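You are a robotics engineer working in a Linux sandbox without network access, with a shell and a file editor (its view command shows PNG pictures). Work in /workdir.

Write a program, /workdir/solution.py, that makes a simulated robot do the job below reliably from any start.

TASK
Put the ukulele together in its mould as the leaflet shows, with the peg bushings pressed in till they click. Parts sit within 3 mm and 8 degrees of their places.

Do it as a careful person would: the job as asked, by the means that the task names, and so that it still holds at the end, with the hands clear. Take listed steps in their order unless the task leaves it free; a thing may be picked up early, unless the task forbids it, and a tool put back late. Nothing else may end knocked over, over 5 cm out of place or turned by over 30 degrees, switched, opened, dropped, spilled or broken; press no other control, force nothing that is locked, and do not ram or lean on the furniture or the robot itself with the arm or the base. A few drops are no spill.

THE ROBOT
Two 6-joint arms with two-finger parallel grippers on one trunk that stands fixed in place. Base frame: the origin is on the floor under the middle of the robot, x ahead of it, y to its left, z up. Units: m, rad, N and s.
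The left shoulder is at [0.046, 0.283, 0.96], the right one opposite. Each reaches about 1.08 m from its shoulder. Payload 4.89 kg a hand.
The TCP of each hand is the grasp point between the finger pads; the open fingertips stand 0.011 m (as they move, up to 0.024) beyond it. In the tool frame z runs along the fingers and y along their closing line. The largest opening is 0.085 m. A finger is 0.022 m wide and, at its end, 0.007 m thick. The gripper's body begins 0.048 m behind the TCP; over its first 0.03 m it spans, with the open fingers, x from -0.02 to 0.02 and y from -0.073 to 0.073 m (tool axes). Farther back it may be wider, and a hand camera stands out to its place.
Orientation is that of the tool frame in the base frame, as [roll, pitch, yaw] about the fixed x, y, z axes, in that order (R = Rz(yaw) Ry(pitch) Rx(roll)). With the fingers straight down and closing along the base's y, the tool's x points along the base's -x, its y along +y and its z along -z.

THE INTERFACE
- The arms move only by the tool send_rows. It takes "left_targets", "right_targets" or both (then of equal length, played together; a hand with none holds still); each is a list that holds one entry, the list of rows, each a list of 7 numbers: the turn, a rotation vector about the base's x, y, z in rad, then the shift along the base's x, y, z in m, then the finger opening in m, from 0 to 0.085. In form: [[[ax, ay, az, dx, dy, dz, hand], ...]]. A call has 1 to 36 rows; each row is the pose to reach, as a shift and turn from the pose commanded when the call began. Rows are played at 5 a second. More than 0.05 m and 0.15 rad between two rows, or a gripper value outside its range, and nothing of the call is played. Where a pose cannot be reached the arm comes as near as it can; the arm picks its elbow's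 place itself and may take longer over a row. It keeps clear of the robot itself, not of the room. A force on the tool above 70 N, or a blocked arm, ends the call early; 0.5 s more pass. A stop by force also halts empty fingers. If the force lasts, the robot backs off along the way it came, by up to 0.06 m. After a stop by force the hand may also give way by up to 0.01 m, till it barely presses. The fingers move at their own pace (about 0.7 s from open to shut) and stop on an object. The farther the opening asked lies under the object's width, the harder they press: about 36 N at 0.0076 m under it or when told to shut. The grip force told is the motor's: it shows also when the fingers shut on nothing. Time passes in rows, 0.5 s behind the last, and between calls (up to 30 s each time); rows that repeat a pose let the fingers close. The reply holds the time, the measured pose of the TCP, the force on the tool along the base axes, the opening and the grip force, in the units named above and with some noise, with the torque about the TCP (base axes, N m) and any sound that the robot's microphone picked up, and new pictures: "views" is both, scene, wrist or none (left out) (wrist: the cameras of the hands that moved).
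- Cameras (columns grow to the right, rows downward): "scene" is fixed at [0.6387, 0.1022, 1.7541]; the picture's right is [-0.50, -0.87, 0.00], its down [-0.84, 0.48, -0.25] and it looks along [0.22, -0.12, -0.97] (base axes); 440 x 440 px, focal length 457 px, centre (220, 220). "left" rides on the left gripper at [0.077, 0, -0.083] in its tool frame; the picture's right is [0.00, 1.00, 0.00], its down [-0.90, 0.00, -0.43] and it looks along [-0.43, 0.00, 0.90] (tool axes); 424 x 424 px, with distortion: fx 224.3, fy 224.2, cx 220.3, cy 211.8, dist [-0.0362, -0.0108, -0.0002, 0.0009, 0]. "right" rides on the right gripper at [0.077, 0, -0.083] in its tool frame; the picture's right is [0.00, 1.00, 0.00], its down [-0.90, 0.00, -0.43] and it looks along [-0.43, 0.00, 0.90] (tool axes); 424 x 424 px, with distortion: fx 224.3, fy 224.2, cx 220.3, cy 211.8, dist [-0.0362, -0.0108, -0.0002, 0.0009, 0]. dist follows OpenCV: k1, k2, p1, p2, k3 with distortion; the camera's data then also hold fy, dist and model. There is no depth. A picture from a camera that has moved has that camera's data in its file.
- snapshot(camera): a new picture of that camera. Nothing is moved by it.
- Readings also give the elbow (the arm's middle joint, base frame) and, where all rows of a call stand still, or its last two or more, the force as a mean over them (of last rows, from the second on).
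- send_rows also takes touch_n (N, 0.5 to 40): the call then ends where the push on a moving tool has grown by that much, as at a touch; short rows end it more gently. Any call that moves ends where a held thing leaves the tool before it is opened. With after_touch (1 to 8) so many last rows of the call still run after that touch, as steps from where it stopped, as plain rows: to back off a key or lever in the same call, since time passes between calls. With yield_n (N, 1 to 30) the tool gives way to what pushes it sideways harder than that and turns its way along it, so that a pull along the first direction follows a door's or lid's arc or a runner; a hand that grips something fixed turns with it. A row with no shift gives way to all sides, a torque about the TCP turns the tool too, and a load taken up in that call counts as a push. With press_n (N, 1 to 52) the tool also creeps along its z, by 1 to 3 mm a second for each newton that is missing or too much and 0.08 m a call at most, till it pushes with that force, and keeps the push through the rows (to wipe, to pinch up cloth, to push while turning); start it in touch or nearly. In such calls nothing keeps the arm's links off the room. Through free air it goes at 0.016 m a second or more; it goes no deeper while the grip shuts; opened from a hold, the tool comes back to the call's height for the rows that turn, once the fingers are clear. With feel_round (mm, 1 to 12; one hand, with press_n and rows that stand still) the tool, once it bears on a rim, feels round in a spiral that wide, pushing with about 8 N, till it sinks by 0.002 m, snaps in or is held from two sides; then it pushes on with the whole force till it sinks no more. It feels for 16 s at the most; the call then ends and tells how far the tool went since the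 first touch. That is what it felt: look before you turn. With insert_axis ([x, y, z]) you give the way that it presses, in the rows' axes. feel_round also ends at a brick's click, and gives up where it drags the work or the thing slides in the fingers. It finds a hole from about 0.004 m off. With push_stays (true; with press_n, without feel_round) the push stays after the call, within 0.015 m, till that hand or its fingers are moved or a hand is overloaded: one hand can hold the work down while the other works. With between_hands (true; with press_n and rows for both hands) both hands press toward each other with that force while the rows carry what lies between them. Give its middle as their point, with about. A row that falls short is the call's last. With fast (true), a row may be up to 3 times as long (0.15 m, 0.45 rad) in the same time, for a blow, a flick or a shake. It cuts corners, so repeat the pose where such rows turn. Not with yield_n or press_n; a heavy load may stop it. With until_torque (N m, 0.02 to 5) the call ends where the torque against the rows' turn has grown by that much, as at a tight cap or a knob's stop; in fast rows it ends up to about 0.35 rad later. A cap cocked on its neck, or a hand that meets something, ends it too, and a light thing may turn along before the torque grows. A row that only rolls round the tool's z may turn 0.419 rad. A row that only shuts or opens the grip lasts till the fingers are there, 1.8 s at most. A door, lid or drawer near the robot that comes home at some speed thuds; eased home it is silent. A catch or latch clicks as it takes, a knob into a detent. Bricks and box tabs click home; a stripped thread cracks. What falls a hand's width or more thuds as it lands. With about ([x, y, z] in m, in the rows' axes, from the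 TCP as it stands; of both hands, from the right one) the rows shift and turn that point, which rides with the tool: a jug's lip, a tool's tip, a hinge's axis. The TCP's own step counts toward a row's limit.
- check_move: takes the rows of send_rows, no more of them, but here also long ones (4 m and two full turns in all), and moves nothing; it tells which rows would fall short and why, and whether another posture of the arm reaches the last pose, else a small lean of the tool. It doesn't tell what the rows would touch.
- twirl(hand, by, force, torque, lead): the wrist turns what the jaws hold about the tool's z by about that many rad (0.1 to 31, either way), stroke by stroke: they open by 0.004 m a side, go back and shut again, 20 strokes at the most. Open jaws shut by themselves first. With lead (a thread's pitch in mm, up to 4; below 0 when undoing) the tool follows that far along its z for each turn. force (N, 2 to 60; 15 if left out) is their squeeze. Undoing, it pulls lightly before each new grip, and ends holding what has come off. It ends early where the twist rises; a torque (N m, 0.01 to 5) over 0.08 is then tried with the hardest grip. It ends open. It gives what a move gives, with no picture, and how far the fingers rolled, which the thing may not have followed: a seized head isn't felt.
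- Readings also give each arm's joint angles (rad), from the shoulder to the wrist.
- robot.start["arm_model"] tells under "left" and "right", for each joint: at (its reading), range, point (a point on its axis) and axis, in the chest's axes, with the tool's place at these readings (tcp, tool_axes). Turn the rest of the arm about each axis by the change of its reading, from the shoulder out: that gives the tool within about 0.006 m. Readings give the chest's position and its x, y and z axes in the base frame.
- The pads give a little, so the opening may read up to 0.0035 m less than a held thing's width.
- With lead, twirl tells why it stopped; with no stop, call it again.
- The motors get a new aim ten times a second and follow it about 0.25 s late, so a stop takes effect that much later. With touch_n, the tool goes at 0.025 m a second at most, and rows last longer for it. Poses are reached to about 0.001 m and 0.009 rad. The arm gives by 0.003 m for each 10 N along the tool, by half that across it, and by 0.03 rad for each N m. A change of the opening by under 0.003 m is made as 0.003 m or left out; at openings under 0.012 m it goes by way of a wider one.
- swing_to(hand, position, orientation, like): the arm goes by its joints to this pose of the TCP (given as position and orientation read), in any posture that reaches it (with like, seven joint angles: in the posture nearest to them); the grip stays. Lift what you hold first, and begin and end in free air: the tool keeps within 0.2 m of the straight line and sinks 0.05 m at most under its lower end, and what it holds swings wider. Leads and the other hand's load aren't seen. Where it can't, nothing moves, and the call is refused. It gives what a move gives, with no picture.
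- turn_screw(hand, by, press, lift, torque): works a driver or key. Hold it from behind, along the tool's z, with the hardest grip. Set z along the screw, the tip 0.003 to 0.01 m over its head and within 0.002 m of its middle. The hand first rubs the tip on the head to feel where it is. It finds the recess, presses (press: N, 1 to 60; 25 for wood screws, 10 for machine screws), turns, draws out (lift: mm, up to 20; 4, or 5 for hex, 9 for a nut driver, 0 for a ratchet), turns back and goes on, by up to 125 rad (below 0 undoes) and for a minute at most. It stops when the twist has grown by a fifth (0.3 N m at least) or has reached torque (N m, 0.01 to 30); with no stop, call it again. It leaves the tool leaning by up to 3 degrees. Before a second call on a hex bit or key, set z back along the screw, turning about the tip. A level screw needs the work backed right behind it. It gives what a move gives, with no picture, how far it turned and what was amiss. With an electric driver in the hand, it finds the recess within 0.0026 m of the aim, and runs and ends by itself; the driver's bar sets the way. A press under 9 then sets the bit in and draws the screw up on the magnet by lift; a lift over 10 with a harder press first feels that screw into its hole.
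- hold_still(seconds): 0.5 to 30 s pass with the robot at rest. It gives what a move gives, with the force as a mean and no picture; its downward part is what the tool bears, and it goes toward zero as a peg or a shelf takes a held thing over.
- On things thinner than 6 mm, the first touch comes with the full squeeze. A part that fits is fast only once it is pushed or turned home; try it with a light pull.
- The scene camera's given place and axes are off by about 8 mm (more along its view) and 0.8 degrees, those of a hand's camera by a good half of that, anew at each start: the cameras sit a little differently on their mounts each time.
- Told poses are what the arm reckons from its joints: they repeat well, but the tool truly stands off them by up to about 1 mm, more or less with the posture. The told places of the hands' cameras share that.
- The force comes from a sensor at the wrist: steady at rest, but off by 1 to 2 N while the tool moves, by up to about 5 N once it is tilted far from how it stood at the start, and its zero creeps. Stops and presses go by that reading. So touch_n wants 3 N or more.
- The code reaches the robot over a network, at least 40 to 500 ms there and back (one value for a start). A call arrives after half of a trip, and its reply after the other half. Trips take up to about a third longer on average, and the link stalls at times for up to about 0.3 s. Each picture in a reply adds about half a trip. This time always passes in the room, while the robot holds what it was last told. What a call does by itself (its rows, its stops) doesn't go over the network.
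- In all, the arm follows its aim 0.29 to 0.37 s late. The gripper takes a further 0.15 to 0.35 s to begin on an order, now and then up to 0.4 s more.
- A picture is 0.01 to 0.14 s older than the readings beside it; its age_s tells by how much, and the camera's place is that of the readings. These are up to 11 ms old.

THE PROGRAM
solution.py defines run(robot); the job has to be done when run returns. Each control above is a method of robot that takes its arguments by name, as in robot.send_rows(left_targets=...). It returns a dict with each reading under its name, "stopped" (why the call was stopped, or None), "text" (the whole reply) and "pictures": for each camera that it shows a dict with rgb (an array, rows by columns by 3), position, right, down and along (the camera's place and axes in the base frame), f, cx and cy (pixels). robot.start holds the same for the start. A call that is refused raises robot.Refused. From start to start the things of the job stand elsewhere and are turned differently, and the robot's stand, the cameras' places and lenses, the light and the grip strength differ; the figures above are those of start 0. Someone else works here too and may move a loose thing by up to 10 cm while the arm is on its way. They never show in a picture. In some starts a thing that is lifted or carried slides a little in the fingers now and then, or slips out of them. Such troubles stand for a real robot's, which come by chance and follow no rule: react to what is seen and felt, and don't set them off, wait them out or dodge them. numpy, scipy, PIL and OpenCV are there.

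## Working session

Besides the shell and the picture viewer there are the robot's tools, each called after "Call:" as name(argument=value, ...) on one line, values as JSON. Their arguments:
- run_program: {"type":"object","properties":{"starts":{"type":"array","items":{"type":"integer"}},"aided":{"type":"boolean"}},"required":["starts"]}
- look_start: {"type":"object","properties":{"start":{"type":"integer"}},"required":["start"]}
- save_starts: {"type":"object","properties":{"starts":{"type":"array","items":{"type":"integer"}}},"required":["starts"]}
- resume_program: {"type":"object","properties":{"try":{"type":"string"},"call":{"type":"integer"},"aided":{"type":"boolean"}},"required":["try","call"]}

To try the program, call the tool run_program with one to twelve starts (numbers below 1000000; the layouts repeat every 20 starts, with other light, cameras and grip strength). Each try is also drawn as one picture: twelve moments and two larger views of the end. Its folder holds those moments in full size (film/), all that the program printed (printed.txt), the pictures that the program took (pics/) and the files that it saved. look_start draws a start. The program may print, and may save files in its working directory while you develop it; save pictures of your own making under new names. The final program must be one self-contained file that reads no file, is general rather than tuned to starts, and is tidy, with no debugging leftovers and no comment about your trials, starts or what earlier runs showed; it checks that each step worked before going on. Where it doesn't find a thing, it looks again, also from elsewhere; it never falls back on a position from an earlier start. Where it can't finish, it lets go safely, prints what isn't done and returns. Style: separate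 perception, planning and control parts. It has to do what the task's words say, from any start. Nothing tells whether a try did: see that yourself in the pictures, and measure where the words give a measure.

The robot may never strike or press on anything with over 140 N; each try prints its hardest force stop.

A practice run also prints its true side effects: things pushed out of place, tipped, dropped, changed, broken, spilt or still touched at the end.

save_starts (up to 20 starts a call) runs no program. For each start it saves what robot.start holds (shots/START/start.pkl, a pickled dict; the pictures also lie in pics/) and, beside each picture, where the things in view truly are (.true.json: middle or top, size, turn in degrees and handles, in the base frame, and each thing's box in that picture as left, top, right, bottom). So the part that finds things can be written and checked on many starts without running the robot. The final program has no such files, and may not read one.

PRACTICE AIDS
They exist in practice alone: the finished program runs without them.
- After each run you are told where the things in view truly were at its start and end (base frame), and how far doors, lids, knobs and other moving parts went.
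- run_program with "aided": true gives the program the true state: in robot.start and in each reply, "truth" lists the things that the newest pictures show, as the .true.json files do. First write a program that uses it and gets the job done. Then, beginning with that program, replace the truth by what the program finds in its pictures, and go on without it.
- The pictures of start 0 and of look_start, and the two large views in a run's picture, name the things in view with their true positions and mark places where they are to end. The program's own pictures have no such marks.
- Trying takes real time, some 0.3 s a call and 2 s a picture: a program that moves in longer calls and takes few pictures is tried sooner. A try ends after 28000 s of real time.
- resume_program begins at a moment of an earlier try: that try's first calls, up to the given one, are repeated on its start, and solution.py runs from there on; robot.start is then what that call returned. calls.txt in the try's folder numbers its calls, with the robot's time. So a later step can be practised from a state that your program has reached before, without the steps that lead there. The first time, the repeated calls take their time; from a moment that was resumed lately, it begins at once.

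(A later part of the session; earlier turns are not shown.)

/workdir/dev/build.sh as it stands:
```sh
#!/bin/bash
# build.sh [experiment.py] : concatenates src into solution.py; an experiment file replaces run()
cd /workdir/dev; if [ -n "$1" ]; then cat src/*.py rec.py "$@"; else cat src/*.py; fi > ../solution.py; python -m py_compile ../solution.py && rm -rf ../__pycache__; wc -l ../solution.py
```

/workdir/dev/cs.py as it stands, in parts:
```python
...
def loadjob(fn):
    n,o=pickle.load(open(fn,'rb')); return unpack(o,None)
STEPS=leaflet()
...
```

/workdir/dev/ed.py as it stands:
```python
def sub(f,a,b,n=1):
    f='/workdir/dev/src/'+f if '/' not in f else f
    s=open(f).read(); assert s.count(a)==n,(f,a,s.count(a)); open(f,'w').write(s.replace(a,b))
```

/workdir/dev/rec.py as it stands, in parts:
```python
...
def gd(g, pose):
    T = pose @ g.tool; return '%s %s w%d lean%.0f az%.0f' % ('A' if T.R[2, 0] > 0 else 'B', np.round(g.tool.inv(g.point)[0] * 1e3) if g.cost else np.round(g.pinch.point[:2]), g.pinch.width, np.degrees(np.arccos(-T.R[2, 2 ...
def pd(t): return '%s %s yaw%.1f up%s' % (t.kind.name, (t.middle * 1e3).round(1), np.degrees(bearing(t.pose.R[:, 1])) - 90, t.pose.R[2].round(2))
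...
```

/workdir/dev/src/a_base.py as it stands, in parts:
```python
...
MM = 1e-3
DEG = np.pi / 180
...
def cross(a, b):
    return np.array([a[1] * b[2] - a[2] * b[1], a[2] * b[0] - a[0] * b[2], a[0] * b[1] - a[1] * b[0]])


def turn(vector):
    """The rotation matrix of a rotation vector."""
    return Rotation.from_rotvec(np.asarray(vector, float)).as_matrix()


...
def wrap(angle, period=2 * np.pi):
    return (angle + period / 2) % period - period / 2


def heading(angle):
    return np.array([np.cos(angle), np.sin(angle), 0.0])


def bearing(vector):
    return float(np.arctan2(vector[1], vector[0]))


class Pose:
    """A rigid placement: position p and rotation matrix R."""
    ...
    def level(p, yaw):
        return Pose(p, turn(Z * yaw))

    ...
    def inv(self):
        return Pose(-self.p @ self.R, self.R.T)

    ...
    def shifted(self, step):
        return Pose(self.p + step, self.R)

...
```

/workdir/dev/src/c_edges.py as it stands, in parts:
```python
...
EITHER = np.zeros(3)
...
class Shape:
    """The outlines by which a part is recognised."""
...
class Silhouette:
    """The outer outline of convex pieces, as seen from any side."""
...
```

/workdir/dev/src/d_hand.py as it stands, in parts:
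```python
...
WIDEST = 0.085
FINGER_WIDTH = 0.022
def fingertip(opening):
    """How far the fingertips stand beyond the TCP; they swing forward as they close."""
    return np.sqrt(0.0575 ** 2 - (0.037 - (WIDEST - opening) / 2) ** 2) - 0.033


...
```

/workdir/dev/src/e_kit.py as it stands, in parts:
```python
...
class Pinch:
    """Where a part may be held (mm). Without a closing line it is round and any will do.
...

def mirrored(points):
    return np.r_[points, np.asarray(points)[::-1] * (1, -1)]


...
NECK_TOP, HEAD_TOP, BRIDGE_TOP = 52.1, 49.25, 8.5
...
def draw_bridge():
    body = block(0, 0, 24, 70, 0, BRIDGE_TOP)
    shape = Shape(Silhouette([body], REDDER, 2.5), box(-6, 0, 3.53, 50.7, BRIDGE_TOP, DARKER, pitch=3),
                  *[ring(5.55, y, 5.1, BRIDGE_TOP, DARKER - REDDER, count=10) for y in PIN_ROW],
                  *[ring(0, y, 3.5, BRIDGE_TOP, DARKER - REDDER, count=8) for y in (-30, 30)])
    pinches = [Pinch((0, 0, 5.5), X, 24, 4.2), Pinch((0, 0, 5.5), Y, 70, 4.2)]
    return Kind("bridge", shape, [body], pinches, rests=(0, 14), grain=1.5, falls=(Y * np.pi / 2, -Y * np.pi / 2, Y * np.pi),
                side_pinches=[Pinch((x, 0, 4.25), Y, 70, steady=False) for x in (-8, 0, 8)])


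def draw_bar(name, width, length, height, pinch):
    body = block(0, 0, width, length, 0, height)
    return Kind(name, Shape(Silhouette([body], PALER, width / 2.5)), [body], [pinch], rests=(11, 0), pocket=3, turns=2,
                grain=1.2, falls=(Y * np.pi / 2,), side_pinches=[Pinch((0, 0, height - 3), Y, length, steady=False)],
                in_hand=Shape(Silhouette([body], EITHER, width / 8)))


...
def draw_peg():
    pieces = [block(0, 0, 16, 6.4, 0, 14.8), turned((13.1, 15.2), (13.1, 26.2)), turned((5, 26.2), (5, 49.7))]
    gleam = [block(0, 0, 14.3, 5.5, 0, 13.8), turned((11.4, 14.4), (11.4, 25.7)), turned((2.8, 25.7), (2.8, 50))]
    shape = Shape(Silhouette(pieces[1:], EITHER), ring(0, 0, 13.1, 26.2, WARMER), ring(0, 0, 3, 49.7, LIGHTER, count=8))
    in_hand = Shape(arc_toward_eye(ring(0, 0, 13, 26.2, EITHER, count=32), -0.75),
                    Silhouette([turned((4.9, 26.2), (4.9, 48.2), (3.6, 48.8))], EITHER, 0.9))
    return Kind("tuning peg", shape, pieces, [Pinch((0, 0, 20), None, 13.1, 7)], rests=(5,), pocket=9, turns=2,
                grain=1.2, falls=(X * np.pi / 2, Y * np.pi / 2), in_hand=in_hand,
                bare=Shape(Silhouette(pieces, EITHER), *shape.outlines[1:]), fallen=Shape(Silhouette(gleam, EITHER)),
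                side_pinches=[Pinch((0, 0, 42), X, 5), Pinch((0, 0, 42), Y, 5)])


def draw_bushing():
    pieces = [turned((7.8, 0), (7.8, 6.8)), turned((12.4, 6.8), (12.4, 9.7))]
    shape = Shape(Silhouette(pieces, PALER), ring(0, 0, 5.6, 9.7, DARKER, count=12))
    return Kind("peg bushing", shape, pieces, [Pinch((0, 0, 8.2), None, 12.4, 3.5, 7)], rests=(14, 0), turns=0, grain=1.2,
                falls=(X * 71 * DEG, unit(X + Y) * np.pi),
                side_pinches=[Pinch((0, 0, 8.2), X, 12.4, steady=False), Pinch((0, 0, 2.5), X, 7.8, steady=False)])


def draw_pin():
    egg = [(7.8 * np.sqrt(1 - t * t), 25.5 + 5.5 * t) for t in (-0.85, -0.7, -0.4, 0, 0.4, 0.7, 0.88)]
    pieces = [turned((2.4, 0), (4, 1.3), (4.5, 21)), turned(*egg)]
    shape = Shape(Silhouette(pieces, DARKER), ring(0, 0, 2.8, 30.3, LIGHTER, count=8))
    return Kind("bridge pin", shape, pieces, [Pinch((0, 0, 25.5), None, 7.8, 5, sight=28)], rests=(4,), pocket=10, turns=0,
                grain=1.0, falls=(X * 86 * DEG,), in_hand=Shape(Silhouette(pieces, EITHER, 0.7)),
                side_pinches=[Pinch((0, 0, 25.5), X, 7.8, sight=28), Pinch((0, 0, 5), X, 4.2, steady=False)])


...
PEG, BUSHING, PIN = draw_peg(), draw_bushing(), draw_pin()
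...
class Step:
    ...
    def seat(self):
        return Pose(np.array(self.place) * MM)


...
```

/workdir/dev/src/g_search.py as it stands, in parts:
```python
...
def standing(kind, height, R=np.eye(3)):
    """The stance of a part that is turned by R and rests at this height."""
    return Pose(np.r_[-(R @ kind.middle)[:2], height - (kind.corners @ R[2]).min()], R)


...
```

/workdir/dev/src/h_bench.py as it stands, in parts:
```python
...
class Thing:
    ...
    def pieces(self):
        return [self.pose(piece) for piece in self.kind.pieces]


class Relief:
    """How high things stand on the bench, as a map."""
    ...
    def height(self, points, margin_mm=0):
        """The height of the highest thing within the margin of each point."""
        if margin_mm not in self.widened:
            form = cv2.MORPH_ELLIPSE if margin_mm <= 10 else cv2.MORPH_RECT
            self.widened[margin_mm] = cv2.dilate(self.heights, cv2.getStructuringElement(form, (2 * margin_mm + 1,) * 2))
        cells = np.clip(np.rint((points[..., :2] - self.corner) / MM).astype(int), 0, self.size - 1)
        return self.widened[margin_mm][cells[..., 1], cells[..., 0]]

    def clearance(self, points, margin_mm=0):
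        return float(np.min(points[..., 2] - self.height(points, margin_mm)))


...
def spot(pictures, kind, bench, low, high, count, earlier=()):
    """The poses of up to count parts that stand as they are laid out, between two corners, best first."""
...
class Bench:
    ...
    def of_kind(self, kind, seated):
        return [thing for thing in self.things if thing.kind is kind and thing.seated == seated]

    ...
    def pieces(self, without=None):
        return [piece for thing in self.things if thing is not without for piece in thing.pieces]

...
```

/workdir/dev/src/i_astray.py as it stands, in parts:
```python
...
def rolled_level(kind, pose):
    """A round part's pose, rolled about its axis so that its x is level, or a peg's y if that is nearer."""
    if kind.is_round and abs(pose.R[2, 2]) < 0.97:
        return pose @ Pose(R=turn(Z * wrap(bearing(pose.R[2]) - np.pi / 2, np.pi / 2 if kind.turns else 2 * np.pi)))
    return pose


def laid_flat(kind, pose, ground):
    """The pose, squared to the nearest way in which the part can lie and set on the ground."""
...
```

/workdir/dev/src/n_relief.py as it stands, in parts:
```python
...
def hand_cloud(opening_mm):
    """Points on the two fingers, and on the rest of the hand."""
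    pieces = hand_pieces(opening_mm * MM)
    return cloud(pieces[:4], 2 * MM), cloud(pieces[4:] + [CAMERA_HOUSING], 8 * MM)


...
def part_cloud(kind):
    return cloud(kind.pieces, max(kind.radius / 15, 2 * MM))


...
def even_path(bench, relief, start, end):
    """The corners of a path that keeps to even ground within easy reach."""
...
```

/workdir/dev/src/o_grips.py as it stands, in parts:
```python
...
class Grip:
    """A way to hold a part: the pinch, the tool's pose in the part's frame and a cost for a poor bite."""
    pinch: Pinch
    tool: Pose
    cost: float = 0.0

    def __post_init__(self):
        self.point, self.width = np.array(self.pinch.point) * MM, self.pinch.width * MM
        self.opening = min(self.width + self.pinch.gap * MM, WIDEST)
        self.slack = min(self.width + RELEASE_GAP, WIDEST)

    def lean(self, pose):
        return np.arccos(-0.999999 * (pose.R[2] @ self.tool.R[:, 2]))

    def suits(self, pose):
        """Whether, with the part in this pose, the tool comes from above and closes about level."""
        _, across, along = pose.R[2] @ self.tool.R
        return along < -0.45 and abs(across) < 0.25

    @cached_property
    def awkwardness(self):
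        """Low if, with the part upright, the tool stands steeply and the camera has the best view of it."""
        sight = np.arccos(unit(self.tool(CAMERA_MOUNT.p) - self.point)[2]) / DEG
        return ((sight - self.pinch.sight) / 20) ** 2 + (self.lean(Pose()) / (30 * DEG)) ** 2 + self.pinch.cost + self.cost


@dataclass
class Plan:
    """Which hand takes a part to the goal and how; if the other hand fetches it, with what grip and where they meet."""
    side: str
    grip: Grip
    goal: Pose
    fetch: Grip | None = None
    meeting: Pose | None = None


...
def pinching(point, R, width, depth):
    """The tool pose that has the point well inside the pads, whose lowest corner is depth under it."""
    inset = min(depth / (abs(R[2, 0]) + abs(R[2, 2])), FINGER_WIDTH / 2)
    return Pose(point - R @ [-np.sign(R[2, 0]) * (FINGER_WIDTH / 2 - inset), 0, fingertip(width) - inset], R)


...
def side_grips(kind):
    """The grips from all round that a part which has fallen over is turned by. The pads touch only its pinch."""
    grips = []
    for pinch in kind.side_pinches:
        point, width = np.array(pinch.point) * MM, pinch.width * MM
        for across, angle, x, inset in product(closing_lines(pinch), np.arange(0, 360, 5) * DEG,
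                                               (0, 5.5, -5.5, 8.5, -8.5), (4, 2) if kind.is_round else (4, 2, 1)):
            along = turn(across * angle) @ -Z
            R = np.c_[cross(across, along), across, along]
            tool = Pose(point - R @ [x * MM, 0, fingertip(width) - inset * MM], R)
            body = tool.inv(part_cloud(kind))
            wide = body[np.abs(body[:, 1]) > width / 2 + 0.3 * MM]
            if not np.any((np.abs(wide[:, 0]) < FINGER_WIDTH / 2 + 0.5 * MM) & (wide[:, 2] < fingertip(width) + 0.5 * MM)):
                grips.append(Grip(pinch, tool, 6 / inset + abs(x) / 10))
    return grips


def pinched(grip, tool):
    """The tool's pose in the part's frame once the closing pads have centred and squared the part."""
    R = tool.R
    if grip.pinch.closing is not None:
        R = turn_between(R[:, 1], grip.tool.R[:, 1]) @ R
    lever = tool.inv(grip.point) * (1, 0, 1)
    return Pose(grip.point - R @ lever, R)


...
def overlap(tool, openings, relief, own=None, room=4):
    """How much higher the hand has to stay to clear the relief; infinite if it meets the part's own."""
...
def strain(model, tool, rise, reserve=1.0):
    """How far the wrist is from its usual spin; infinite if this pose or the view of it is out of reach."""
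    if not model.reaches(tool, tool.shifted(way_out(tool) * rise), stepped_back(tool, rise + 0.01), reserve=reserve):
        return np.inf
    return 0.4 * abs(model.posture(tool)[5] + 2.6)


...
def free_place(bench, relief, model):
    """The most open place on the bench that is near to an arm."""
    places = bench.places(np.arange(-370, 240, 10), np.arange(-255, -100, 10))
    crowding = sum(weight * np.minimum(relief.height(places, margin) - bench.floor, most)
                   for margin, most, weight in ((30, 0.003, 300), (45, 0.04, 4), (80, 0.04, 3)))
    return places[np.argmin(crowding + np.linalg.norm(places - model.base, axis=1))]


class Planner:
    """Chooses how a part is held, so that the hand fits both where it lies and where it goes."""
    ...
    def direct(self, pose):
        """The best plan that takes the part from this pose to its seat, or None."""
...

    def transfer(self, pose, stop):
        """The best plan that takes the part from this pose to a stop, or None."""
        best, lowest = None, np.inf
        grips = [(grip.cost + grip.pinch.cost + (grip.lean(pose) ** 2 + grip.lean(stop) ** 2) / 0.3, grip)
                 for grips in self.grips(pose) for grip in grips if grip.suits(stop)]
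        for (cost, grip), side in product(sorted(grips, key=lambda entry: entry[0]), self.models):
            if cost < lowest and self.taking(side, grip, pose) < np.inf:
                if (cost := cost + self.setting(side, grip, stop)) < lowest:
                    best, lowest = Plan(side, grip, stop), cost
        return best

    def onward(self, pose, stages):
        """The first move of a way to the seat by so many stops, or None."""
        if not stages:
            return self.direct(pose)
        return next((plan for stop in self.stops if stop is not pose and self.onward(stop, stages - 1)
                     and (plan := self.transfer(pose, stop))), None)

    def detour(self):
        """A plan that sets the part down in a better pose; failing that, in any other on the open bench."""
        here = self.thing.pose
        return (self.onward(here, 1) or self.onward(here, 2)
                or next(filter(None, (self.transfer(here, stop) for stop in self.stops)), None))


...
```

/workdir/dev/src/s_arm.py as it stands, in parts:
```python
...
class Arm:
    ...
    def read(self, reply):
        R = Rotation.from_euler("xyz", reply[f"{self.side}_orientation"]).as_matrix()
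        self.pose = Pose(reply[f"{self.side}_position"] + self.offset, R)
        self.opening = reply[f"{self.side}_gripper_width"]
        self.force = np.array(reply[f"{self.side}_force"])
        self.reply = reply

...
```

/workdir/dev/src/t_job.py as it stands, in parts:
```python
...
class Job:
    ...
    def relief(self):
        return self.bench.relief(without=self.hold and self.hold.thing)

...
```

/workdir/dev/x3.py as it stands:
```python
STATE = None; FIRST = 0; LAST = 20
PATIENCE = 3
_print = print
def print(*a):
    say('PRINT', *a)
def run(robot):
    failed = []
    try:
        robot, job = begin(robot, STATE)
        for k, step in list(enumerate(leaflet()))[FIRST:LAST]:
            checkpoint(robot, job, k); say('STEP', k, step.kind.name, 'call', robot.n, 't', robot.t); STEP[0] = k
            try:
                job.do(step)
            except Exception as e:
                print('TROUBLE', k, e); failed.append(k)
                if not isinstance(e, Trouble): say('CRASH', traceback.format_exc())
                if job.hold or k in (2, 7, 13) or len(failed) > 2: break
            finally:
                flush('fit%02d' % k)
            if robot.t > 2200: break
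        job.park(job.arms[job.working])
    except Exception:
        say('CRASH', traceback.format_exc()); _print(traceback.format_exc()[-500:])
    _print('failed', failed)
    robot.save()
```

```bash
cd /workdir/dev; python - <<'E'
from ed import sub
sub('e_kit.py','''def mirrored(points):''','''def rough(point, closing, width):
    """A pinch that only serves to get a part out of a tight spot."""
    return Pinch(point, closing, width, gap=5.5, cost=6, steady=False)


def mirrored(points):''')
sub('e_kit.py','''                side_pinches=[Pinch((x, 0, 4.25), Y, 70, steady=False) for x in (-8, 0, 8)])''',
'''                side_pinches=[*(Pinch((x, 0, 4.25), Y, 70, steady=False) for x in (-8, 0, 8)),
                              *(rough((0, y, 4.25), *way) for y in (-25, 0, 25) for way in ((X, 24), (Z, BRIDGE_TOP)))])''')
sub('e_kit.py','''                grain=1.2, falls=(Y * np.pi / 2,), side_pinches=[Pinch((0, 0, height - 3), Y, length, steady=False)],
                in_hand=Shape(Silhouette([body], EITHER, width / 8)))''',
'''                grain=1.2, falls=(Y * np.pi / 2,), in_hand=Shape(Silhouette([body], EITHER, width / 8)),
                side_pinches=[Pinch((0, 0, height - 3), Y, length, steady=False),
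                              *(rough((0, y, height / 2), Z, height) for y in (6 - length / 2, 0, length / 2 - 6))])''')
sub('e_kit.py','''side_pinches=[Pinch((0, 0, 42), X, 5), Pinch((0, 0, 42), Y, 5)])''',
'''side_pinches=[Pinch((0, 0, 42), X, 5), Pinch((0, 0, 42), Y, 5), rough((0, 0, 21), X, 13.1),
                              rough((0, 0, 21), Y, 13.1), rough((0, 0, 24.85), Z, 49.7)])''')
sub('e_kit.py','''Pinch((0, 0, 2.5), X, 7.8, steady=False)])''',
'''Pinch((0, 0, 2.5), X, 7.8, steady=False),
                              *(rough((0, 0, 2.5), heading(angle * DEG), 7.8) for angle in (30, 60, 90, 120, 150)),
                              rough((0, 0, 5.2), turn(X * 19 * DEG) @ Z, 12.4)])''')
sub('e_kit.py','''Pinch((0, 0, 5), X, 4.2, steady=False)])''','''rough((0, 0, 5), X, 4.2), rough((0, 0, 15.2), Z, 30.4)])''')
sub('o_grips.py','''            along = turn(across * angle) @ -Z
            R = np.c_[cross(across, along), across, along]
            tool = Pose(point - R @ [x * MM''','''            along = turn(across * angle) @ (X if across[2] else -Z)
            R = np.c_[cross(across, along), across, along]
            tool = Pose(point - R @ [x * MM''')
E
cat > d1.py <<'E'
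# synthetic fallen parts: plans
exec(open('/workdir/dev/cs.py').read())
import time
rng=np.random.default_rng(int(sys.argv[2]))
def scene(k):
    job=loadjob(sys.argv[1]); b=job.bench
    for step in STEPS[:k]:
        host,thing=b.of_kind(step.host,True)[0],b.of_kind(step.kind,False)[0]
        thing.pose,thing.seated=host.pose@step.seat,True
    step=STEPS[k]; return job,b,step,b.of_kind(step.host,True)[0],b.of_kind(step.kind,False)[0]
for k in map(int,sys.argv[3:]):
    job,b,step,host,thing=scene(k); kind=step.kind; home=thing.middle; seat=host.pose@step.seat; ground=b.relief(without=thing)
    for trial in range(12):
        while True:
            p=home+(seat(kind.middle)-home)*[0.1,rng.uniform(0,1),.92][trial%3]+rng.normal(0,.022,3)
            R=turn(Z*rng.uniform(0,7))@kind.lies[rng.integers(1 if kind in (PEG,PIN) else 0,len(kind.lies))]
            pose=Pose(p-R@kind.middle,R); pts=pose(part_cloud(kind)); h=ground.height(pts,0)
            if np.ptp(h)<.001: break
        thing.pose=rolled_level(kind,pose.shifted(Z*(h.max()-pts[:,2].min()))); thing.astray=True
        txt='%s'%(pd(thing))
        for hop in range(4):
            t=time.time(); P=Planner(b,job.models,thing,step,host.pose); plan=P.direct(thing.pose)
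            if plan: txt+=' | DIRECT %.0fs'%(time.time()-t); break
            plan=P.detour()
            if not plan: txt+=' | NONE %.0fs'%(time.time()-t); break
            txt+=' | %s %s up%s %.0fs'%(plan.side[0],gd(plan.grip,thing.pose),plan.goal.R[2].round(1),time.time()-t); thing.pose=plan.goal
        print(k,txt,flush=True)
E
./build.sh x3.py; (timeout 570 python d1.py /workdir/runs/040_start131/state00.pkl 1 9 4 13 > d1a.out 2>&1 &) ; timeout 570 python d1.py /workdir/runs/040_start131/state00.pkl 2 17 15 14 > d1b.out 2>&1; sleep 3; cat d1a.out d1b.out | cut -c1-230
```

```text
2877 ../solution.py
9 peg bushing [ 839.  -115.5  744.9] yaw35.1 up[-0.  0. -1.] | NONE 19s
9 peg bushing [934.1 192.  757.3] yaw-57.8 up[0.   0.95 0.33] | NONE 17s
9 peg bushing [956.2 163.3 811.7] yaw-232.9 up[-0.  0. -1.] | l B 9.0 w7 lean60 az37 up[0.  0.9 0.3] 10s | l A -9.0 w12 lean61 az90 up[0. 0. 1.] 1s | DIRECT 0s
9 peg bushing [ 794.  -137.8  759. ] yaw-23.1 up[0. 0. 1.] | DIRECT 0s
9 peg bushing [879.6  50.7 744.9] yaw-31.3 up[0. 0. 1.] | DIRECT 0s
9 peg bushing [916.1 239.  744.9] yaw-57.3 up[-0.  0. -1.] | NONE 17s
9 peg bushing [ 841.1 -123.2  744.9] yaw19.9 up[-0.  0. -1.] | NONE 18s
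9 peg bushing [874.6  82.9 744.9] yaw86.3 up[0. 0. 1.] | DIRECT 0s
9 peg bushing [950.6 228.5 808.9] yaw-81.4 up[-0.  0. -1.] | NONE 17s
9 peg bushing [ 818.5 -132.5  759. ] yaw-141.8 up[-0.  0. -1.] | NONE 20s
<string>:2: RuntimeWarning: invalid value encountered in arccos
9 peg bushing [861.2 -12.1 745.3] yaw2.3 up[0.   0.95 0.33] | l B 6.0 w12 leannan az178 up[0.  0.9 0.3] 11s | r A -6.0 w12 lean46 az0 up[0. 0. 1.] 1s | DIRECT 0s
9 peg bushing [884.6 219.9 781.9] yaw-69.1 up[0. 0. 1.] | DIRECT 1s
4 tuning peg [801.6  51.  762.1] yaw53.2 up[-1.  0.  0.] | DIRECT 1s
4 tuning peg [958.8 236.6 783.7] yaw49.9 up[0. 1. 0.] | l A -0.0 w49 lean5 az50 up[0. 1. 0.] 0s | DIRECT 0s
4 tuning peg [955.7 180.8 758.6] yaw89.2 up[0. 1. 0.] | NONE 11s
4 tuning peg [814.8  47.2 760.7] yaw-179.1 up[0. 1. 0.] | DIRECT 0s
4 tuning peg [843.6 111.9 748.1] yaw-62.8 up[-1.  0.  0.] | NONE 15s
4 tuning peg [948.2 232.7 785.2] yaw62.7 up[-1.  0.  0.] | l B 0.0 w13 lean0 az0 up[-1.  0.  0.] 5s | DIRECT 0s
4 tuning peg [811.   59.  762.1] yaw-106.6 up[-1.  0.  0.] | DIRECT 0s
4 tuning peg [960.2 249.1 785.2] yaw66.7 up[-1.  0.  0.] | l B -0.0 w49 lean30 az-23 up[0. 1. 0.] 1s | DIRECT 0s
4 tuning peg [953.5 229.9 785.2] yaw-205.4 up[-1.  0.  0.] | DIRECT 0s
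4 tuning peg [812.4  57.3 762.1] yaw55.3 up[-1.  0.  0.] | DIRECT 0s
4 tuning peg [837.  129.5 748.1] yaw50.9 up[-1.  0.  0.] | l A -8.0 w13 lean35 az51 up[-1.  0.  0.] 6s | DIRECT 0s
4 tuning peg [948.6 239.8 785.2] yaw-262.3 up[-1.  0.  0.] | DIRECT 0s
13 bridge [713.6  -0.7 752.1] yaw85.5 up[-1.  0.  0.] | l B 0.0 w70 lean0 az85 up[-1.  0.  0.] 25s | l A 5.0 w70 lean50 az90 up[0. 0. 1.] 2s | DIRECT 0s
13 bridge [815.9 -93.3 766.1] yaw14.8 up[1. 0. 0.] | r B -8.0 w70 lean45 az15 up[0. 0. 1.] 2s | DIRECT 0s
13 bridge [ 956.2 -169.7  811.1] yaw-93.5 up[-0.  0. -1.] | r B 9.0 w70 lean45 az86 up[-1.  0.  0.] 18s | l A 5.0 w70 lean50 az-90 up[0. 0. 1.] 2s | DIRECT 0s
13 bridge [730.    7.3 752.1] yaw-207.1 up[-1.  0.  0.] | r A 8.0 w70 lean50 az-27 up[0. 0. 1.] 2s | DIRECT 0s
13 bridge [710.2  12.  752.1] yaw49.1 up[1. 0. 0.] | l A 8.0 w70 lean50 az49 up[0. 0. 1.] 3s | DIRECT 0s
13 bridge [ 926.2 -117.   818.9] yaw19.0 up[1. 0. 0.] | r B -8.0 w70 lean45 az19 up[0. 0. 1.] 2s | DIRECT 0s
13 bridge [693.2  35.4 744.3] yaw-113.8 up[-0.  0. -1.] | l A -9.0 w70 lean50 az66 up[-1.  0.  0.] 18s | l A 5.0 w70 lean50 az90 up[0. 0. 1.] 2s | DIRECT 0s
13 bridge [710.5 -12.8 752.1] yaw-219.2 up[1. 0. 0.] | l B 0.0 w70 lean0 az0 up[1. 0. 0.] 47s | l A 5.0 w70 lean50 az-90 up[0. 0. 1.] 2s | DIRECT 0s
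13 bridge [ 954.9 -172.7  811.1] yaw-86.7 up[0. 0. 1.] | DIRECT 0s
13 bridge [726.9   7.7 752.1] yaw-154.1 up[-1.  0.  0.] | l A 8.0 w70 lean50 az26 up[0. 0. 1.] 2s | DIRECT 0s
13 bridge [799.  -47.4 758.4] yaw-11.1 up[0. 0. 1.] | l B [0 0] w70 lean2 az-11 up[0. 0. 1.] 1s | DIRECT 0s
13 bridge [ 941.9 -150.6  811.1] yaw-129.9 up[0. 0. 1.] | DIRECT 0s
17 bridge pin [784.9  -2.4 757.3] yaw-119.3 up[0.   1.   0.07] | NONE 15s
17 bridge pin [877.4 -90.5 755.2] yaw-190.4 up[0.   1.   0.07] | NONE 13s
17 bridge pin [ 997.5 -188.9  810. ] yaw41.9 up[0.   1.   0.07] | r A -9.0 w7 lean34 az-48 up[0.  1.  0.1] 4s | DIRECT 0s
17 bridge pin [799.3  30.4 757.3] yaw-101.5 up[0.   1.   0.07] | DIRECT 0s
17 bridge pin [851.  -33.9 743.2] yaw-184.3 up[0.   1.   0.07] | NONE 12s
17 bridge pin [ 947.1 -123.8  810. ] yaw15.5 up[0.   1.   0.07] | NONE 12s
17 bridge pin [848.7  12.7 743.2] yaw78.7 up[0.   1.   0.07] | l B 0.0 w7 lean1 az169 up[0.  1.  0.1] 0s | DIRECT 0s
17 bridge pin [805.8 -11.2 757.3] yaw-25.9 up[0.   1.   0.07] | NONE 14s
17 bridge pin [ 918.6 -206.4  810. ] yaw-157.9 up[0.   1.   0.07] | DIRECT 0s
17 bridge pin [796.2  -9.6 757.3] yaw-156.8 up[0.   1.   0.07] | NONE 13s
17 bridge pin [ 941.3 -122.7  810. ] yaw16.8 up[0.   1.   0.07] | l A -9.0 w7 lean49 az-73 up[0.  1.  0.1] 0s | DIRECT 0s
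17 bridge pin [ 937.1 -133.3  810. ] yaw-241.0 up[0.   1.   0.07] | r A -6.0 w7 lean9 az29 up[0.  1.  0.1] 4s | DIRECT 0s
15 saddle [ 775.5 -191.1  759.8] yaw-181.2 up[0. 0. 1.] | DIRECT 1s
15 saddle [ 789.4 -215.9  759.8] yaw2.7 up[0. 0. 1.] | DIRECT 0s
15 saddle [ 987.  -183.4  808.4] yaw-91.8 up[-1.  0.  0.] | NONE 22s
<string>:2: RuntimeWarning: invalid value encountered in arccos
15 saddle [ 796.4 -211.7  755.6] yaw-180.9 up[-1.  0.  0.] | r B 0.0 w49 leannan az179 up[-1.  0.  0.] 23s | l B -5.0 w49 lean35 az0 up[0. 0. 1.] 0s | DIRECT 0s
15 saddle [ 913.5 -176.5  808.4] yaw30.8 up[-1.  0.  0.] | r B -5.0 w49 lean0 az0 up[-1.  0.  0.] 22s | l B -5.0 w49 lean35 az0 up[0. 0. 1.] 0s | DIRECT 0s
15 saddle [ 918.  -135.3  808.4] yaw-27.4 up[-1.  0.  0.] | r B 0.0 w49 lean0 az0 up[-1.  0.  0.] 22s | l B 0.0 w49 lean0 az0 up[-1.  0.  0.] 18s | l B -5.0 w49 lean35 az0 up[0. 0. 1.] 0s | DIRECT 0s
15 saddle [ 797.6 -200.5  755.6] yaw4.2 up[-1.  0.  0.] | r B -6.0 w49 lean0 az4 up[-1.  0.  0.] 21s | l B -5.0 w49 lean35 az0 up[0. 0. 1.] 0s | DIRECT 0s
15 saddle [ 783.6 -166.9  755.6] yaw26.4 up[-1.  0.  0.] | l B 0.0 w11 lean0 az26 up[-1.  0.  0.] 18s | l B -5.0 w49 lean35 az0 up[0. 0. 1.] 0s | DIRECT 0s
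15 saddle [ 935.  -202.2  808.4] yaw26.2 up[-1.  0.  0.] | r B 0.0 w11 lean0 az26 up[-1.  0.  0.] 20s | l B -5.0 w49 lean35 az0 up[0. 0. 1.] 0s | DIRECT 0s
15 saddle [ 784.8 -224.6  759.8] yaw-20.3 up[0. 0. 1.] | DIRECT 0s
15 saddle [ 899.5 -193.   812.5] yaw22.3 up[0. 0. 1.] | DIRECT 0s
15 saddle [ 981.5 -132.5  808.4] yaw-82.4 up[-1.  0.  0.] | NONE 23s
14 nut [793.3 -84.2 758.9] yaw-64.8 up[0. 0. 1.] | DIRECT 1s
14 nut [ 807.3 -113.6  756.5] yaw-265.2 up[-1.  0.  0.] | l B 5.0 w35 lean10 az-85 up[-1.  0.  0.] 19s | l B -5.0 w35 lean40 az0 up[0. 0. 1.] 0s | DIRECT 0s
14 nut [902.8 165.1 742.5] yaw-169.5 up[-1.  0.  0.] | NONE 24s
14 nut [809.5 -94.7 758.9] yaw-100.1 up[0. 0. 1.] | DIRECT 0s
14 nut [842.6 -88.  744.8] yaw9.4 up[0. 0. 1.] | l A -6.0 w35 lean10 az9 up[0. 0. 1.] 1s | DIRECT 0s
14 nut [974.2 153.7 816.6] yaw-178.7 up[0. 0. 1.] | l A -6.0 w35 lean15 az1 up[0. 0. 1.] 0s | DIRECT 0s
14 nut [802.1 -89.2 756.5] yaw70.8 up[-1.  0.  0.] | l B 0.0 w35 lean0 az0 up[-1.  0.  0.] 19s | l B -5.0 w35 lean40 az0 up[0. 0. 1.] 0s | DIRECT 0s
14 nut [956.3 156.  816.6] yaw-225.6 up[0. 0. 1.] | DIRECT 0s
14 nut [949.4 156.3 816.6] yaw5.1 up[0. 0. 1.] | DIRECT 0s
14 nut [811.6 -66.9 758.9] yaw-192.2 up[0. 0. 1.] | DIRECT 0s
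14 nut [790.7 -95.5 758.9] yaw12.1 up[0. 0. 1.] | DIRECT 0s
14 nut [903.9 178.5 742.5] yaw-145.7 up[-1.  0.  0.] | NONE 21s
```

```bash
cd /workdir/dev; cp old/src_040/e_kit.py /tmp/e040.py; python - <<'E'
from ed import sub
sub('e_kit.py','''def rough(point, closing, width):
    """A pinch that only serves to get a part out of a tight spot."""
    return Pinch(point, closing, width, gap=5.5, cost=6, steady=False)


''','')
sub('e_kit.py','''                side_pinches=[*(Pinch((x, 0, 4.25), Y, 70, steady=False) for x in (-8, 0, 8)),
                              *(rough((0, y, 4.25), *way) for y in (-25, 0, 25) for way in ((X, 24), (Z, BRIDGE_TOP)))])''',
'''                side_pinches=[Pinch((x, 0, 4.25), Y, 70, steady=False) for x in (-8, 0, 8)])''')
sub('e_kit.py','''                side_pinches=[Pinch((0, 0, height - 3), Y, length, steady=False),
                              *(rough((0, y, height / 2), Z, height) for y in (6 - length / 2, 0, length / 2 - 6))])''',
'''                side_pinches=[Pinch((0, 0, height - 3), Y, length, steady=False)])''')
sub('e_kit.py','''side_pinches=[Pinch((0, 0, 42), X, 5), Pinch((0, 0, 42), Y, 5), rough((0, 0, 21), X, 13.1),
                              rough((0, 0, 21), Y, 13.1), rough((0, 0, 24.85), Z, 49.7)])''','''side_pinches=[Pinch((0, 0, 42), X, 5), Pinch((0, 0, 42), Y, 5)])''')
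sub('e_kit.py','''Pinch((0, 0, 2.5), X, 7.8, steady=False),
                              *(rough((0, 0, 2.5), heading(angle * DEG), 7.8) for angle in (30, 60, 90, 120, 150)),
                              rough((0, 0, 5.2), turn(X * 19 * DEG) @ Z, 12.4)])''','''Pinch((0, 0, 2.5), X, 7.8, steady=False)])''')
sub('e_kit.py',''', rough((0, 0, 5), X, 4.2), rough((0, 0, 15.2), Z, 30.4)])''','''])''')
sub('o_grips.py','''(X if across[2] else -Z)''','-Z')
sub('o_grips.py','''def pinched(grip, tool):''','''def rough_grips(kind, pose):
    """Grips by any two opposite sides. They only serve to get a part out of a tight spot."""
    points = pose(part_cloud(kind))
    low, high = points[:, 2].min(), points[:, 2].max()
    angles = [bearing(axis) for axis in pose.R.T if abs(axis[2]) < 0.65]
    if kind.is_round and abs(pose.R[2, 2]) > 0.9:
        angles = np.arange(0, 180, 15) * DEG
    for angle, sign, share, depth in product(angles, (1, -1), (0, 0.3, -0.3), {high - low - 0.7 * MM, (high - low) * 0.6}):
        across = sign * heading(angle)
        frame = Pose(pose(kind.middle), np.c_[cross(across, Z), across, Z])
        point = frame(X * share * np.ptp(frame.inv(points)[:, 0]))
        point[2] = high - depth * 0.3
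        for lean in np.arange(-44, 45, 4) * DEG:
            along = turn(across * lean) @ -Z
            R = np.c_[cross(across, along), across, along]
            x, y, z = pinching(point, R, 0, depth * 0.7).inv(points).T
            held = y[(np.abs(x) < FINGER_WIDTH / 2) & (z < fingertip(0))]
            if len(held) and 4 * MM < np.ptp(held) < WIDEST - 6 * MM:
                middle, width = point + across * (held.min() + held.max()) / 2, np.ptp(held)
                pinch = Pinch(pose.inv(middle) / MM, across @ pose.R, width / MM, gap=6, steady=False)
                yield Grip(pinch, pose.inv @ pinching(middle, R, width, depth * 0.7), 4 * abs(share) + 6 * MM / depth)


def pinched(grip, tool):''')
sub('o_grips.py','''    @cached_property
    def stops(self):
        """Poses in which the part may be set down on its way: on its stand, on the open bench or across a rail."""
        kind, bench = self.kind, self.bench
        if kind.stand:
            return [bench.homes[kind]] if kind in bench.homes else []
        yaws = np.array([0, 180, 90, 270, *range(30, 360, 90), *range(60, 360, 90)]) * DEG + bench.mould.yaw
        lies = [R for R in kind.lies if R[2, 2] > -0.5 and (R[2, 2] < 0.5 or kind not in (PEG, PIN))]
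        places = [free_place(bench, self.relief, model) for model in self.models.values()]
        stops = [Pose.level(place, yaw) @ standing(kind, 0, R) for R, place, yaw in product(lies, places, yaws)]
''','''    @cached_property
    def clearings(self):
        """Frames on the open bench, turned all ways."""
        yaws = np.array([0, 180, 90, 270, *range(30, 360, 90), *range(60, 360, 90)]) * DEG + self.bench.mould.yaw
        places = [free_place(self.bench, self.relief, model) for model in self.models.values()]
        return [Pose.level(place, yaw) for place, yaw in product(places, yaws)]

    @cached_property
    def stops(self):
        """Poses in which the part may be set down on its way: on its stand, on the open bench or across a rail."""
        kind, bench = self.kind, self.bench
        if kind.stand:
            return [bench.homes[kind]] if kind in bench.homes else []
        lies = [R for R in kind.lies if R[2, 2] > -0.5 and (R[2, 2] < 0.5 or kind not in (PEG, PIN))]
        stops = [frame @ standing(kind, 0, R) for R, frame in product(lies, self.clearings)]
''')
sub('o_grips.py','''    def transfer(self, pose, stop):
        """The best plan that takes the part from this pose to a stop, or None."""
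        best, lowest = None, np.inf
        grips = [(grip.cost + grip.pinch.cost + (grip.lean(pose) ** 2 + grip.lean(stop) ** 2) / 0.3, grip)
                 for grips in self.grips(pose) for grip in grips if grip.suits(stop)]
''','''    def transfer(self, pose, stop, more=()):
        """The best plan that takes the part from this pose to a stop, or None. It may use more than the usual grips."""
        best, lowest = None, np.inf
        grips = [(grip.cost + grip.pinch.cost + (grip.lean(pose) ** 2 + grip.lean(stop) ** 2) / 0.3, grip)
                 for grips in (*self.grips(pose), more) for grip in grips if grip.suits(stop)]
''')
sub('o_grips.py','''        """A plan that sets the part down in a better pose; failing that, in any other on the open bench."""
        here = self.thing.pose
        return (self.onward(here, 1) or self.onward(here, 2)
                or next(filter(None, (self.transfer(here, stop) for stop in self.stops)), None))
''','''        """A plan that sets the part down in a better pose; failing that, as it lies on the open bench."""
        here = self.thing.pose
        if (plan := self.onward(here, 1) or self.onward(here, 2)) or self.kind.stand:
            return plan
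        rough = list(rough_grips(self.kind, here))
        plans = (self.transfer(here, frame @ standing(self.kind, 0, here.R), rough) for frame in self.clearings)
        return next(filter(None, plans), None)
''')
E
grep -n "def standing" -A8 src/*.py | cut -c1-150;  sed -i 's/np.arccos(-T.R\[2, 2\])/np.arccos(-.99999*T.R[2, 2])/' rec.py
./build.sh x3.py; (timeout 570 python d1.py /workdir/runs/040_start131/state00.pkl 1 9 4 > d1a.out 2>&1 &) ; timeout 570 python d1.py /workdir/runs/040_start131/state00.pkl 2 17 15 14 > d1b.out 2>&1; sleep 3; cat d1a.out d1b.out | grep -v "\] | DIRECT" | cut -c1-230
```

```text
src/g_search.py:116:def standing(kind, height, R=np.eye(3)):
src/g_search.py-117-    """The stance of a part that is turned by R and rests at this height."""
src/g_search.py-118-    return Pose(np.r_[-(R @ kind.middle)[:2], height - (kind.corners @ R[2]).min()], R)
src/g_search.py-119-
src/g_search.py-120-
src/g_search.py-121-def pivot_of(kind, pose):
src/g_search.py-122-    """Level axes at the part's middle."""
src/g_search.py-123-    return Pose.level(pose(kind.middle), bearing(pose.R[:, 1]) - np.pi / 2)
src/g_search.py-124-
2898 ../solution.py
9 peg bushing [ 839.  -115.5  744.9] yaw35.1 up[-0.  0. -1.] | l A -6.0 w12 lean12 az-0 up[-0.  0. -1.] 18s | l B 0.0 w12 lean0 az-65 up[-0.  0. -1.] 18s | l B 0.0 w12 lean0 az-126 up[-0.  0. -1.] 18s | l A -0.0 w12 lean0 az144 up
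9 peg bushing [934.1 192.  757.3] yaw-57.8 up[0.   0.95 0.33] | NONE 17s
9 peg bushing [956.2 163.3 811.7] yaw-232.9 up[-0.  0. -1.] | l B 9.0 w7 lean60 az37 up[0.  0.9 0.3] 11s | l A -9.0 w12 lean61 az90 up[0. 0. 1.] 1s | DIRECT 0s
9 peg bushing [916.1 239.  744.9] yaw-57.3 up[-0.  0. -1.] | NONE 23s
9 peg bushing [ 841.1 -123.2  744.9] yaw19.9 up[-0.  0. -1.] | l A -6.0 w12 lean12 az-0 up[-0.  0. -1.] 18s | l B -0.0 w12 lean0 az-23 up[-0.  0. -1.] 18s | l A 0.0 w12 lean0 az0 up[-0.  0. -1.] 18s | l B 0.0 w12 lean0 az-90 up[-0
9 peg bushing [950.6 228.5 808.9] yaw-81.4 up[-0.  0. -1.] | l A -7.0 w7 lean8 az45 up[-0.  0. -1.] 20s | l A 0.0 w12 lean0 az144 up[-0.  0. -1.] 20s | l A -0.0 w12 lean0 az54 up[-0.  0. -1.] 18s | l A -0.0 w12 lean0 az69 up[-0.  
17 bridge pin [784.9  -2.4 757.3] yaw-119.3 up[0.   1.   0.07] | l B 0.0 w30 lean0 az-64 up[0.  1.  0.1] 9s | l B 0.0 w7 lean1 az-119 up[0.  1.  0.1] 1s | DIRECT 0s
17 bridge pin [877.4 -90.5 755.2] yaw-190.4 up[0.   1.   0.07] | l B 7.0 w30 lean20 az-10 up[0.  1.  0.1] 10s | l B 0.0 w7 lean1 az170 up[0.  1.  0.1] 1s | DIRECT 0s
17 bridge pin [ 997.5 -188.9  810. ] yaw41.9 up[0.   1.   0.07] | r A -9.0 w7 lean34 az-48 up[0.  1.  0.1] 3s | DIRECT 0s
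17 bridge pin [851.  -33.9 743.2] yaw-184.3 up[0.   1.   0.07] | l A -0.0 w30 lean0 az86 up[0.  1.  0.1] 9s | l A 0.0 w7 lean1 az176 up[0.  1.  0.1] 1s | DIRECT 0s
17 bridge pin [ 947.1 -123.8  810. ] yaw15.5 up[0.   1.   0.07] | r B 8.0 w30 lean16 az15 up[0.  1.  0.1] 9s | DIRECT 0s
17 bridge pin [848.7  12.7 743.2] yaw78.7 up[0.   1.   0.07] | l B 0.0 w7 lean1 az169 up[0.  1.  0.1] 0s | DIRECT 0s
17 bridge pin [805.8 -11.2 757.3] yaw-25.9 up[0.   1.   0.07] | l B 0.0 w7 lean0 az86 up[0.  1.  0.1] 9s | DIRECT 0s
17 bridge pin [796.2  -9.6 757.3] yaw-156.8 up[0.   1.   0.07] | l B 0.0 w30 lean0 az-114 up[0.  1.  0.1] 9s | l B 0.0 w7 lean1 az-157 up[0.  1.  0.1] 0s | DIRECT 0s
17 bridge pin [ 941.3 -122.7  810. ] yaw16.8 up[0.   1.   0.07] | l A -9.0 w7 lean49 az-73 up[0.  1.  0.1] 0s | DIRECT 0s
17 bridge pin [ 937.1 -133.3  810. ] yaw-241.0 up[0.   1.   0.07] | r A -6.0 w7 lean9 az29 up[0.  1.  0.1] 3s | DIRECT 0s
15 saddle [ 987.  -183.4  808.4] yaw-91.8 up[-1.  0.  0.] | r A -10.0 w11 lean20 az-2 up[-1.  0.  0.] 14s | l B 0.0 w49 lean0 az-2 up[-1.  0.  0.] 13s | l B -5.0 w49 lean35 az0 up[0. 0. 1.] 0s | DIRECT 0s
15 saddle [ 796.4 -211.7  755.6] yaw-180.9 up[-1.  0.  0.] | r B 0.0 w49 lean0 az179 up[-1.  0.  0.] 14s | l B -5.0 w49 lean35 az0 up[0. 0. 1.] 0s | DIRECT 0s
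15 saddle [ 913.5 -176.5  808.4] yaw30.8 up[-1.  0.  0.] | r B -5.0 w49 lean0 az0 up[-1.  0.  0.] 14s | l B -5.0 w49 lean35 az0 up[0. 0. 1.] 0s | DIRECT 0s
15 saddle [ 918.  -135.3  808.4] yaw-27.4 up[-1.  0.  0.] | r A -10.0 w7 lean28 az63 up[-1.  0.  0.] 15s | l B 0.0 w49 lean0 az0 up[-1.  0.  0.] 13s | l B -5.0 w49 lean35 az0 up[0. 0. 1.] 0s | DIRECT 0s
15 saddle [ 797.6 -200.5  755.6] yaw4.2 up[-1.  0.  0.] | r B -6.0 w49 lean0 az4 up[-1.  0.  0.] 13s | l B -5.0 w49 lean35 az0 up[0. 0. 1.] 0s | DIRECT 0s
15 saddle [ 783.6 -166.9  755.6] yaw26.4 up[-1.  0.  0.] | r B -6.0 w49 lean0 az26 up[-1.  0.  0.] 12s | l B -5.0 w49 lean35 az0 up[0. 0. 1.] 0s | DIRECT 0s
15 saddle [ 935.  -202.2  808.4] yaw26.2 up[-1.  0.  0.] | r A -10.0 w9 lean12 az-64 up[-1.  0.  0.] 13s | l B 0.0 w49 lean0 az0 up[-1.  0.  0.] 11s | l B -5.0 w49 lean35 az0 up[0. 0. 1.] 0s | DIRECT 0s
15 saddle [ 981.5 -132.5  808.4] yaw-82.4 up[-1.  0.  0.] | r B 10.0 w11 lean24 az8 up[-1.  0.  0.] 13s | l B 0.0 w49 lean0 az0 up[-1.  0.  0.] 13s | l B -5.0 w49 lean35 az0 up[0. 0. 1.] 0s | DIRECT 0s
14 nut [ 807.3 -113.6  756.5] yaw-265.2 up[-1.  0.  0.] | l B 5.0 w35 lean10 az-85 up[-1.  0.  0.] 14s | l B -5.0 w35 lean40 az0 up[0. 0. 1.] 0s | DIRECT 0s
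14 nut [902.8 165.1 742.5] yaw-169.5 up[-1.  0.  0.] | NONE 15s
14 nut [842.6 -88.  744.8] yaw9.4 up[0. 0. 1.] | l A -6.0 w35 lean10 az9 up[0. 0. 1.] 0s | DIRECT 0s
14 nut [974.2 153.7 816.6] yaw-178.7 up[0. 0. 1.] | l A -6.0 w35 lean15 az1 up[0. 0. 1.] 0s | DIRECT 0s
14 nut [802.1 -89.2 756.5] yaw70.8 up[-1.  0.  0.] | l B 0.0 w35 lean0 az0 up[-1.  0.  0.] 13s | l B -5.0 w35 lean40 az0 up[0. 0. 1.] 0s | DIRECT 0s
14 nut [903.9 178.5 742.5] yaw-145.7 up[-1.  0.  0.] | NONE 17s
```

```bash
cd /workdir/dev; python - <<'E'
from ed import sub
sub('o_grips.py','''            x, y, z = pinching(point, R, 0, depth * 0.7).inv(points).T
            held = y[(np.abs(x) < FINGER_WIDTH / 2) & (z < fingertip(0))]''','''            x, y, z = pinching(point, R, 0, depth * 0.7).inv(points).T
            held = y[(np.abs(x) < FINGER_WIDTH / 2 + MM) & (z < fingertip(0) + 1.5 * MM)]''')
sub('i_astray.py','''    """A round part's pose, rolled about its axis so that its x is level, or a peg's y if that is nearer."""
    if kind.is_round and abs(pose.R[2, 2]) < 0.97:
        return pose @ Pose(R=turn(Z * wrap(bearing(pose.R[2]) - np.pi / 2, np.pi / 2 if kind.turns else 2 * np.pi)))
    return pose''','''    """A round part's pose, rolled about its axis so that its x is level, or a peg's y if that is nearer.

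    If its axis is upright, its x comes to lie along the base's y.
    """
    if kind.is_round and abs(pose.R[2, 2]) < 0.97:
        return pose @ Pose(R=turn(Z * wrap(bearing(pose.R[2]) - np.pi / 2, np.pi / 2 if kind.turns else 2 * np.pi)))
    return pose if kind.turns else pose @ Pose(R=turn(Z * bearing(pose.R[1])))''')
E
./build.sh x3.py
cat > d2.py <<'E'
exec(open('/workdir/dev/cs.py').read())
exec(open('/workdir/dev/d1.py').read().split("rng=")[1].split("\n",1)[1].split("for k in map")[0])
sys.argv[1:]=['/workdir/runs/040_start131/state00.pkl']
job,b,step,host,thing=scene(14); kind=thing.kind
thing.pose=standing(kind,b.floor,turn(Z*-169.5*DEG)@kind.lies[1]).shifted((.9028,.1651,0)); thing.astray=True
P=Planner(b,job.models,thing,step,host.pose)
for g in list(rough_grips(kind,thing.pose)):
    T=thing.pose@g.tool
    s=strain(job.models['left'],T,.045)
    if s<np.inf and g.cost<1.6: print(gd(g,thing.pose), '%.1f'%(1e3*overlap(T,(g.width,g.opening),P.relief,P.own)), '%.1f'%(1e3*P.relief.clearance(T(hand_cloud(round(g.opening/MM))[0]),1)))
# map with routes
job,b,step,host,thing=scene(8)
R=b.relief(); H=R.heights
im=cv2.applyColorMap(np.uint8(np.clip((H-b.floor)/.08,0,1)*255),cv2.COLORMAP_VIRIDIS)
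for k in (3,8,11,13,14,15,16):
    job,b2,step,host,thing=scene(k); r=Relief(b2.floor,b2.pieces(without=thing)+[b2.mould(p) for p in b2.CLUTTER])
    path=even_path(b2,r,thing.middle,(host.pose@step.seat).p-X*.022)
    cv2.polylines(im,[np.int32((path[:,:2]-R.corner)/MM)],False,(255,255,255) if k<12 else (0,0,255),1)
im=im.transpose(1,0,2)[::-1,::-1]; cv2.imwrite('/workdir/v/a.png',cv2.resize(im,None,fx=1.5,fy=1.5))
E
python d2.py
```

```text
2901 ../solution.py
B 8.0 w35 lean8 az-170 13.3 1.5
B 8.0 w35 lean4 az-170 12.8 1.5
B 0.0 w35 lean0 az0 12.5 -3.8
A -8.0 w35 lean4 az11 23.0 -22.6
A -8.0 w35 lean8 az11 18.8 -18.4
A -9.0 w35 lean12 az11 8.8 -6.6
A -9.0 w35 lean16 az11 7.0 -5.3
A -9.0 w35 lean20 az11 6.2 -4.1
A -9.0 w35 lean24 az11 4.0 -2.9
A -9.0 w35 lean28 az11 7.6 -1.7
A -9.0 w35 lean32 az11 11.5 -0.1
A -9.0 w35 lean36 az11 14.1 1.4
A -9.0 w35 lean40 az11 16.3 1.3
A -9.0 w35 lean44 az11 18.5 1.3
B 9.0 w35 lean44 az11 18.5 1.3
B 9.0 w35 lean40 az11 16.3 1.3
B 9.0 w35 lean36 az11 14.1 1.4
B 9.0 w35 lean32 az11 11.5 -0.1
B 9.0 w35 lean28 az11 7.6 -1.2
B 9.0 w35 lean24 az11 4.0 -2.5
B 9.0 w35 lean20 az11 6.2 -3.7
B 9.0 w35 lean16 az11 7.0 -5.0
B 9.0 w35 lean12 az11 8.8 -6.4
B 8.0 w35 lean8 az11 12.4 -12.0
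B 8.0 w35 lean4 az11 18.5 -18.1
B -0.0 w35 lean0 az0 12.5 0.9
A -8.0 w35 lean4 az-170 12.8 1.5
B 9.0 w9 lean16 az101 29.8 -2.7
B 9.0 w9 lean12 az101 28.8 -2.8
B 8.0 w9 lean8 az101 28.0 -2.9
B 8.0 w9 lean4 az101 27.4 -3.1
B 0.0 w9 lean0 az0 27.1 -4.1
A -8.0 w9 lean4 az-79 27.4 -4.1
A -8.0 w9 lean8 az-79 27.9 -2.9
A -9.0 w9 lean12 az-79 28.7 -2.8
A -9.0 w9 lean16 az-79 25.2 -2.7
A -9.0 w9 lean20 az-79 26.0 -2.7
A -9.0 w9 lean24 az-79 25.6 -2.7
A -9.0 w9 lean28 az-79 26.2 -2.8
A -9.0 w9 lean32 az-79 27.0 -2.9
A -9.0 w9 lean36 az-79 30.1 -0.8
A -9.0 w9 lean40 az-79 32.4 -0.9
A -9.0 w9 lean44 az-79 34.8 -1.1
B 9.0 w9 lean44 az-79 34.8 -0.5
B 9.0 w9 lean40 az-79 32.4 -0.4
B 9.0 w9 lean36 az-79 30.1 -1.3
B 9.0 w9 lean32 az-79 27.0 -2.9
B 9.0 w9 lean28 az-79 26.2 -2.8
B 9.0 w9 lean24 az-79 27.9 -2.7
B 9.0 w9 lean20 az-79 27.1 -2.7
B 9.0 w9 lean16 az-79 26.7 -2.7
B 9.0 w9 lean12 az-79 28.7 -2.9
B 8.0 w9 lean8 az-79 27.9 -3.1
B 8.0 w9 lean4 az-79 27.4 -4.0
B -0.0 w9 lean0 az0 27.1 -3.9
A -8.0 w9 lean4 az101 27.4 -3.1
A -8.0 w9 lean8 az101 28.0 -2.9
A -9.0 w9 lean12 az101 28.8 -2.8
```

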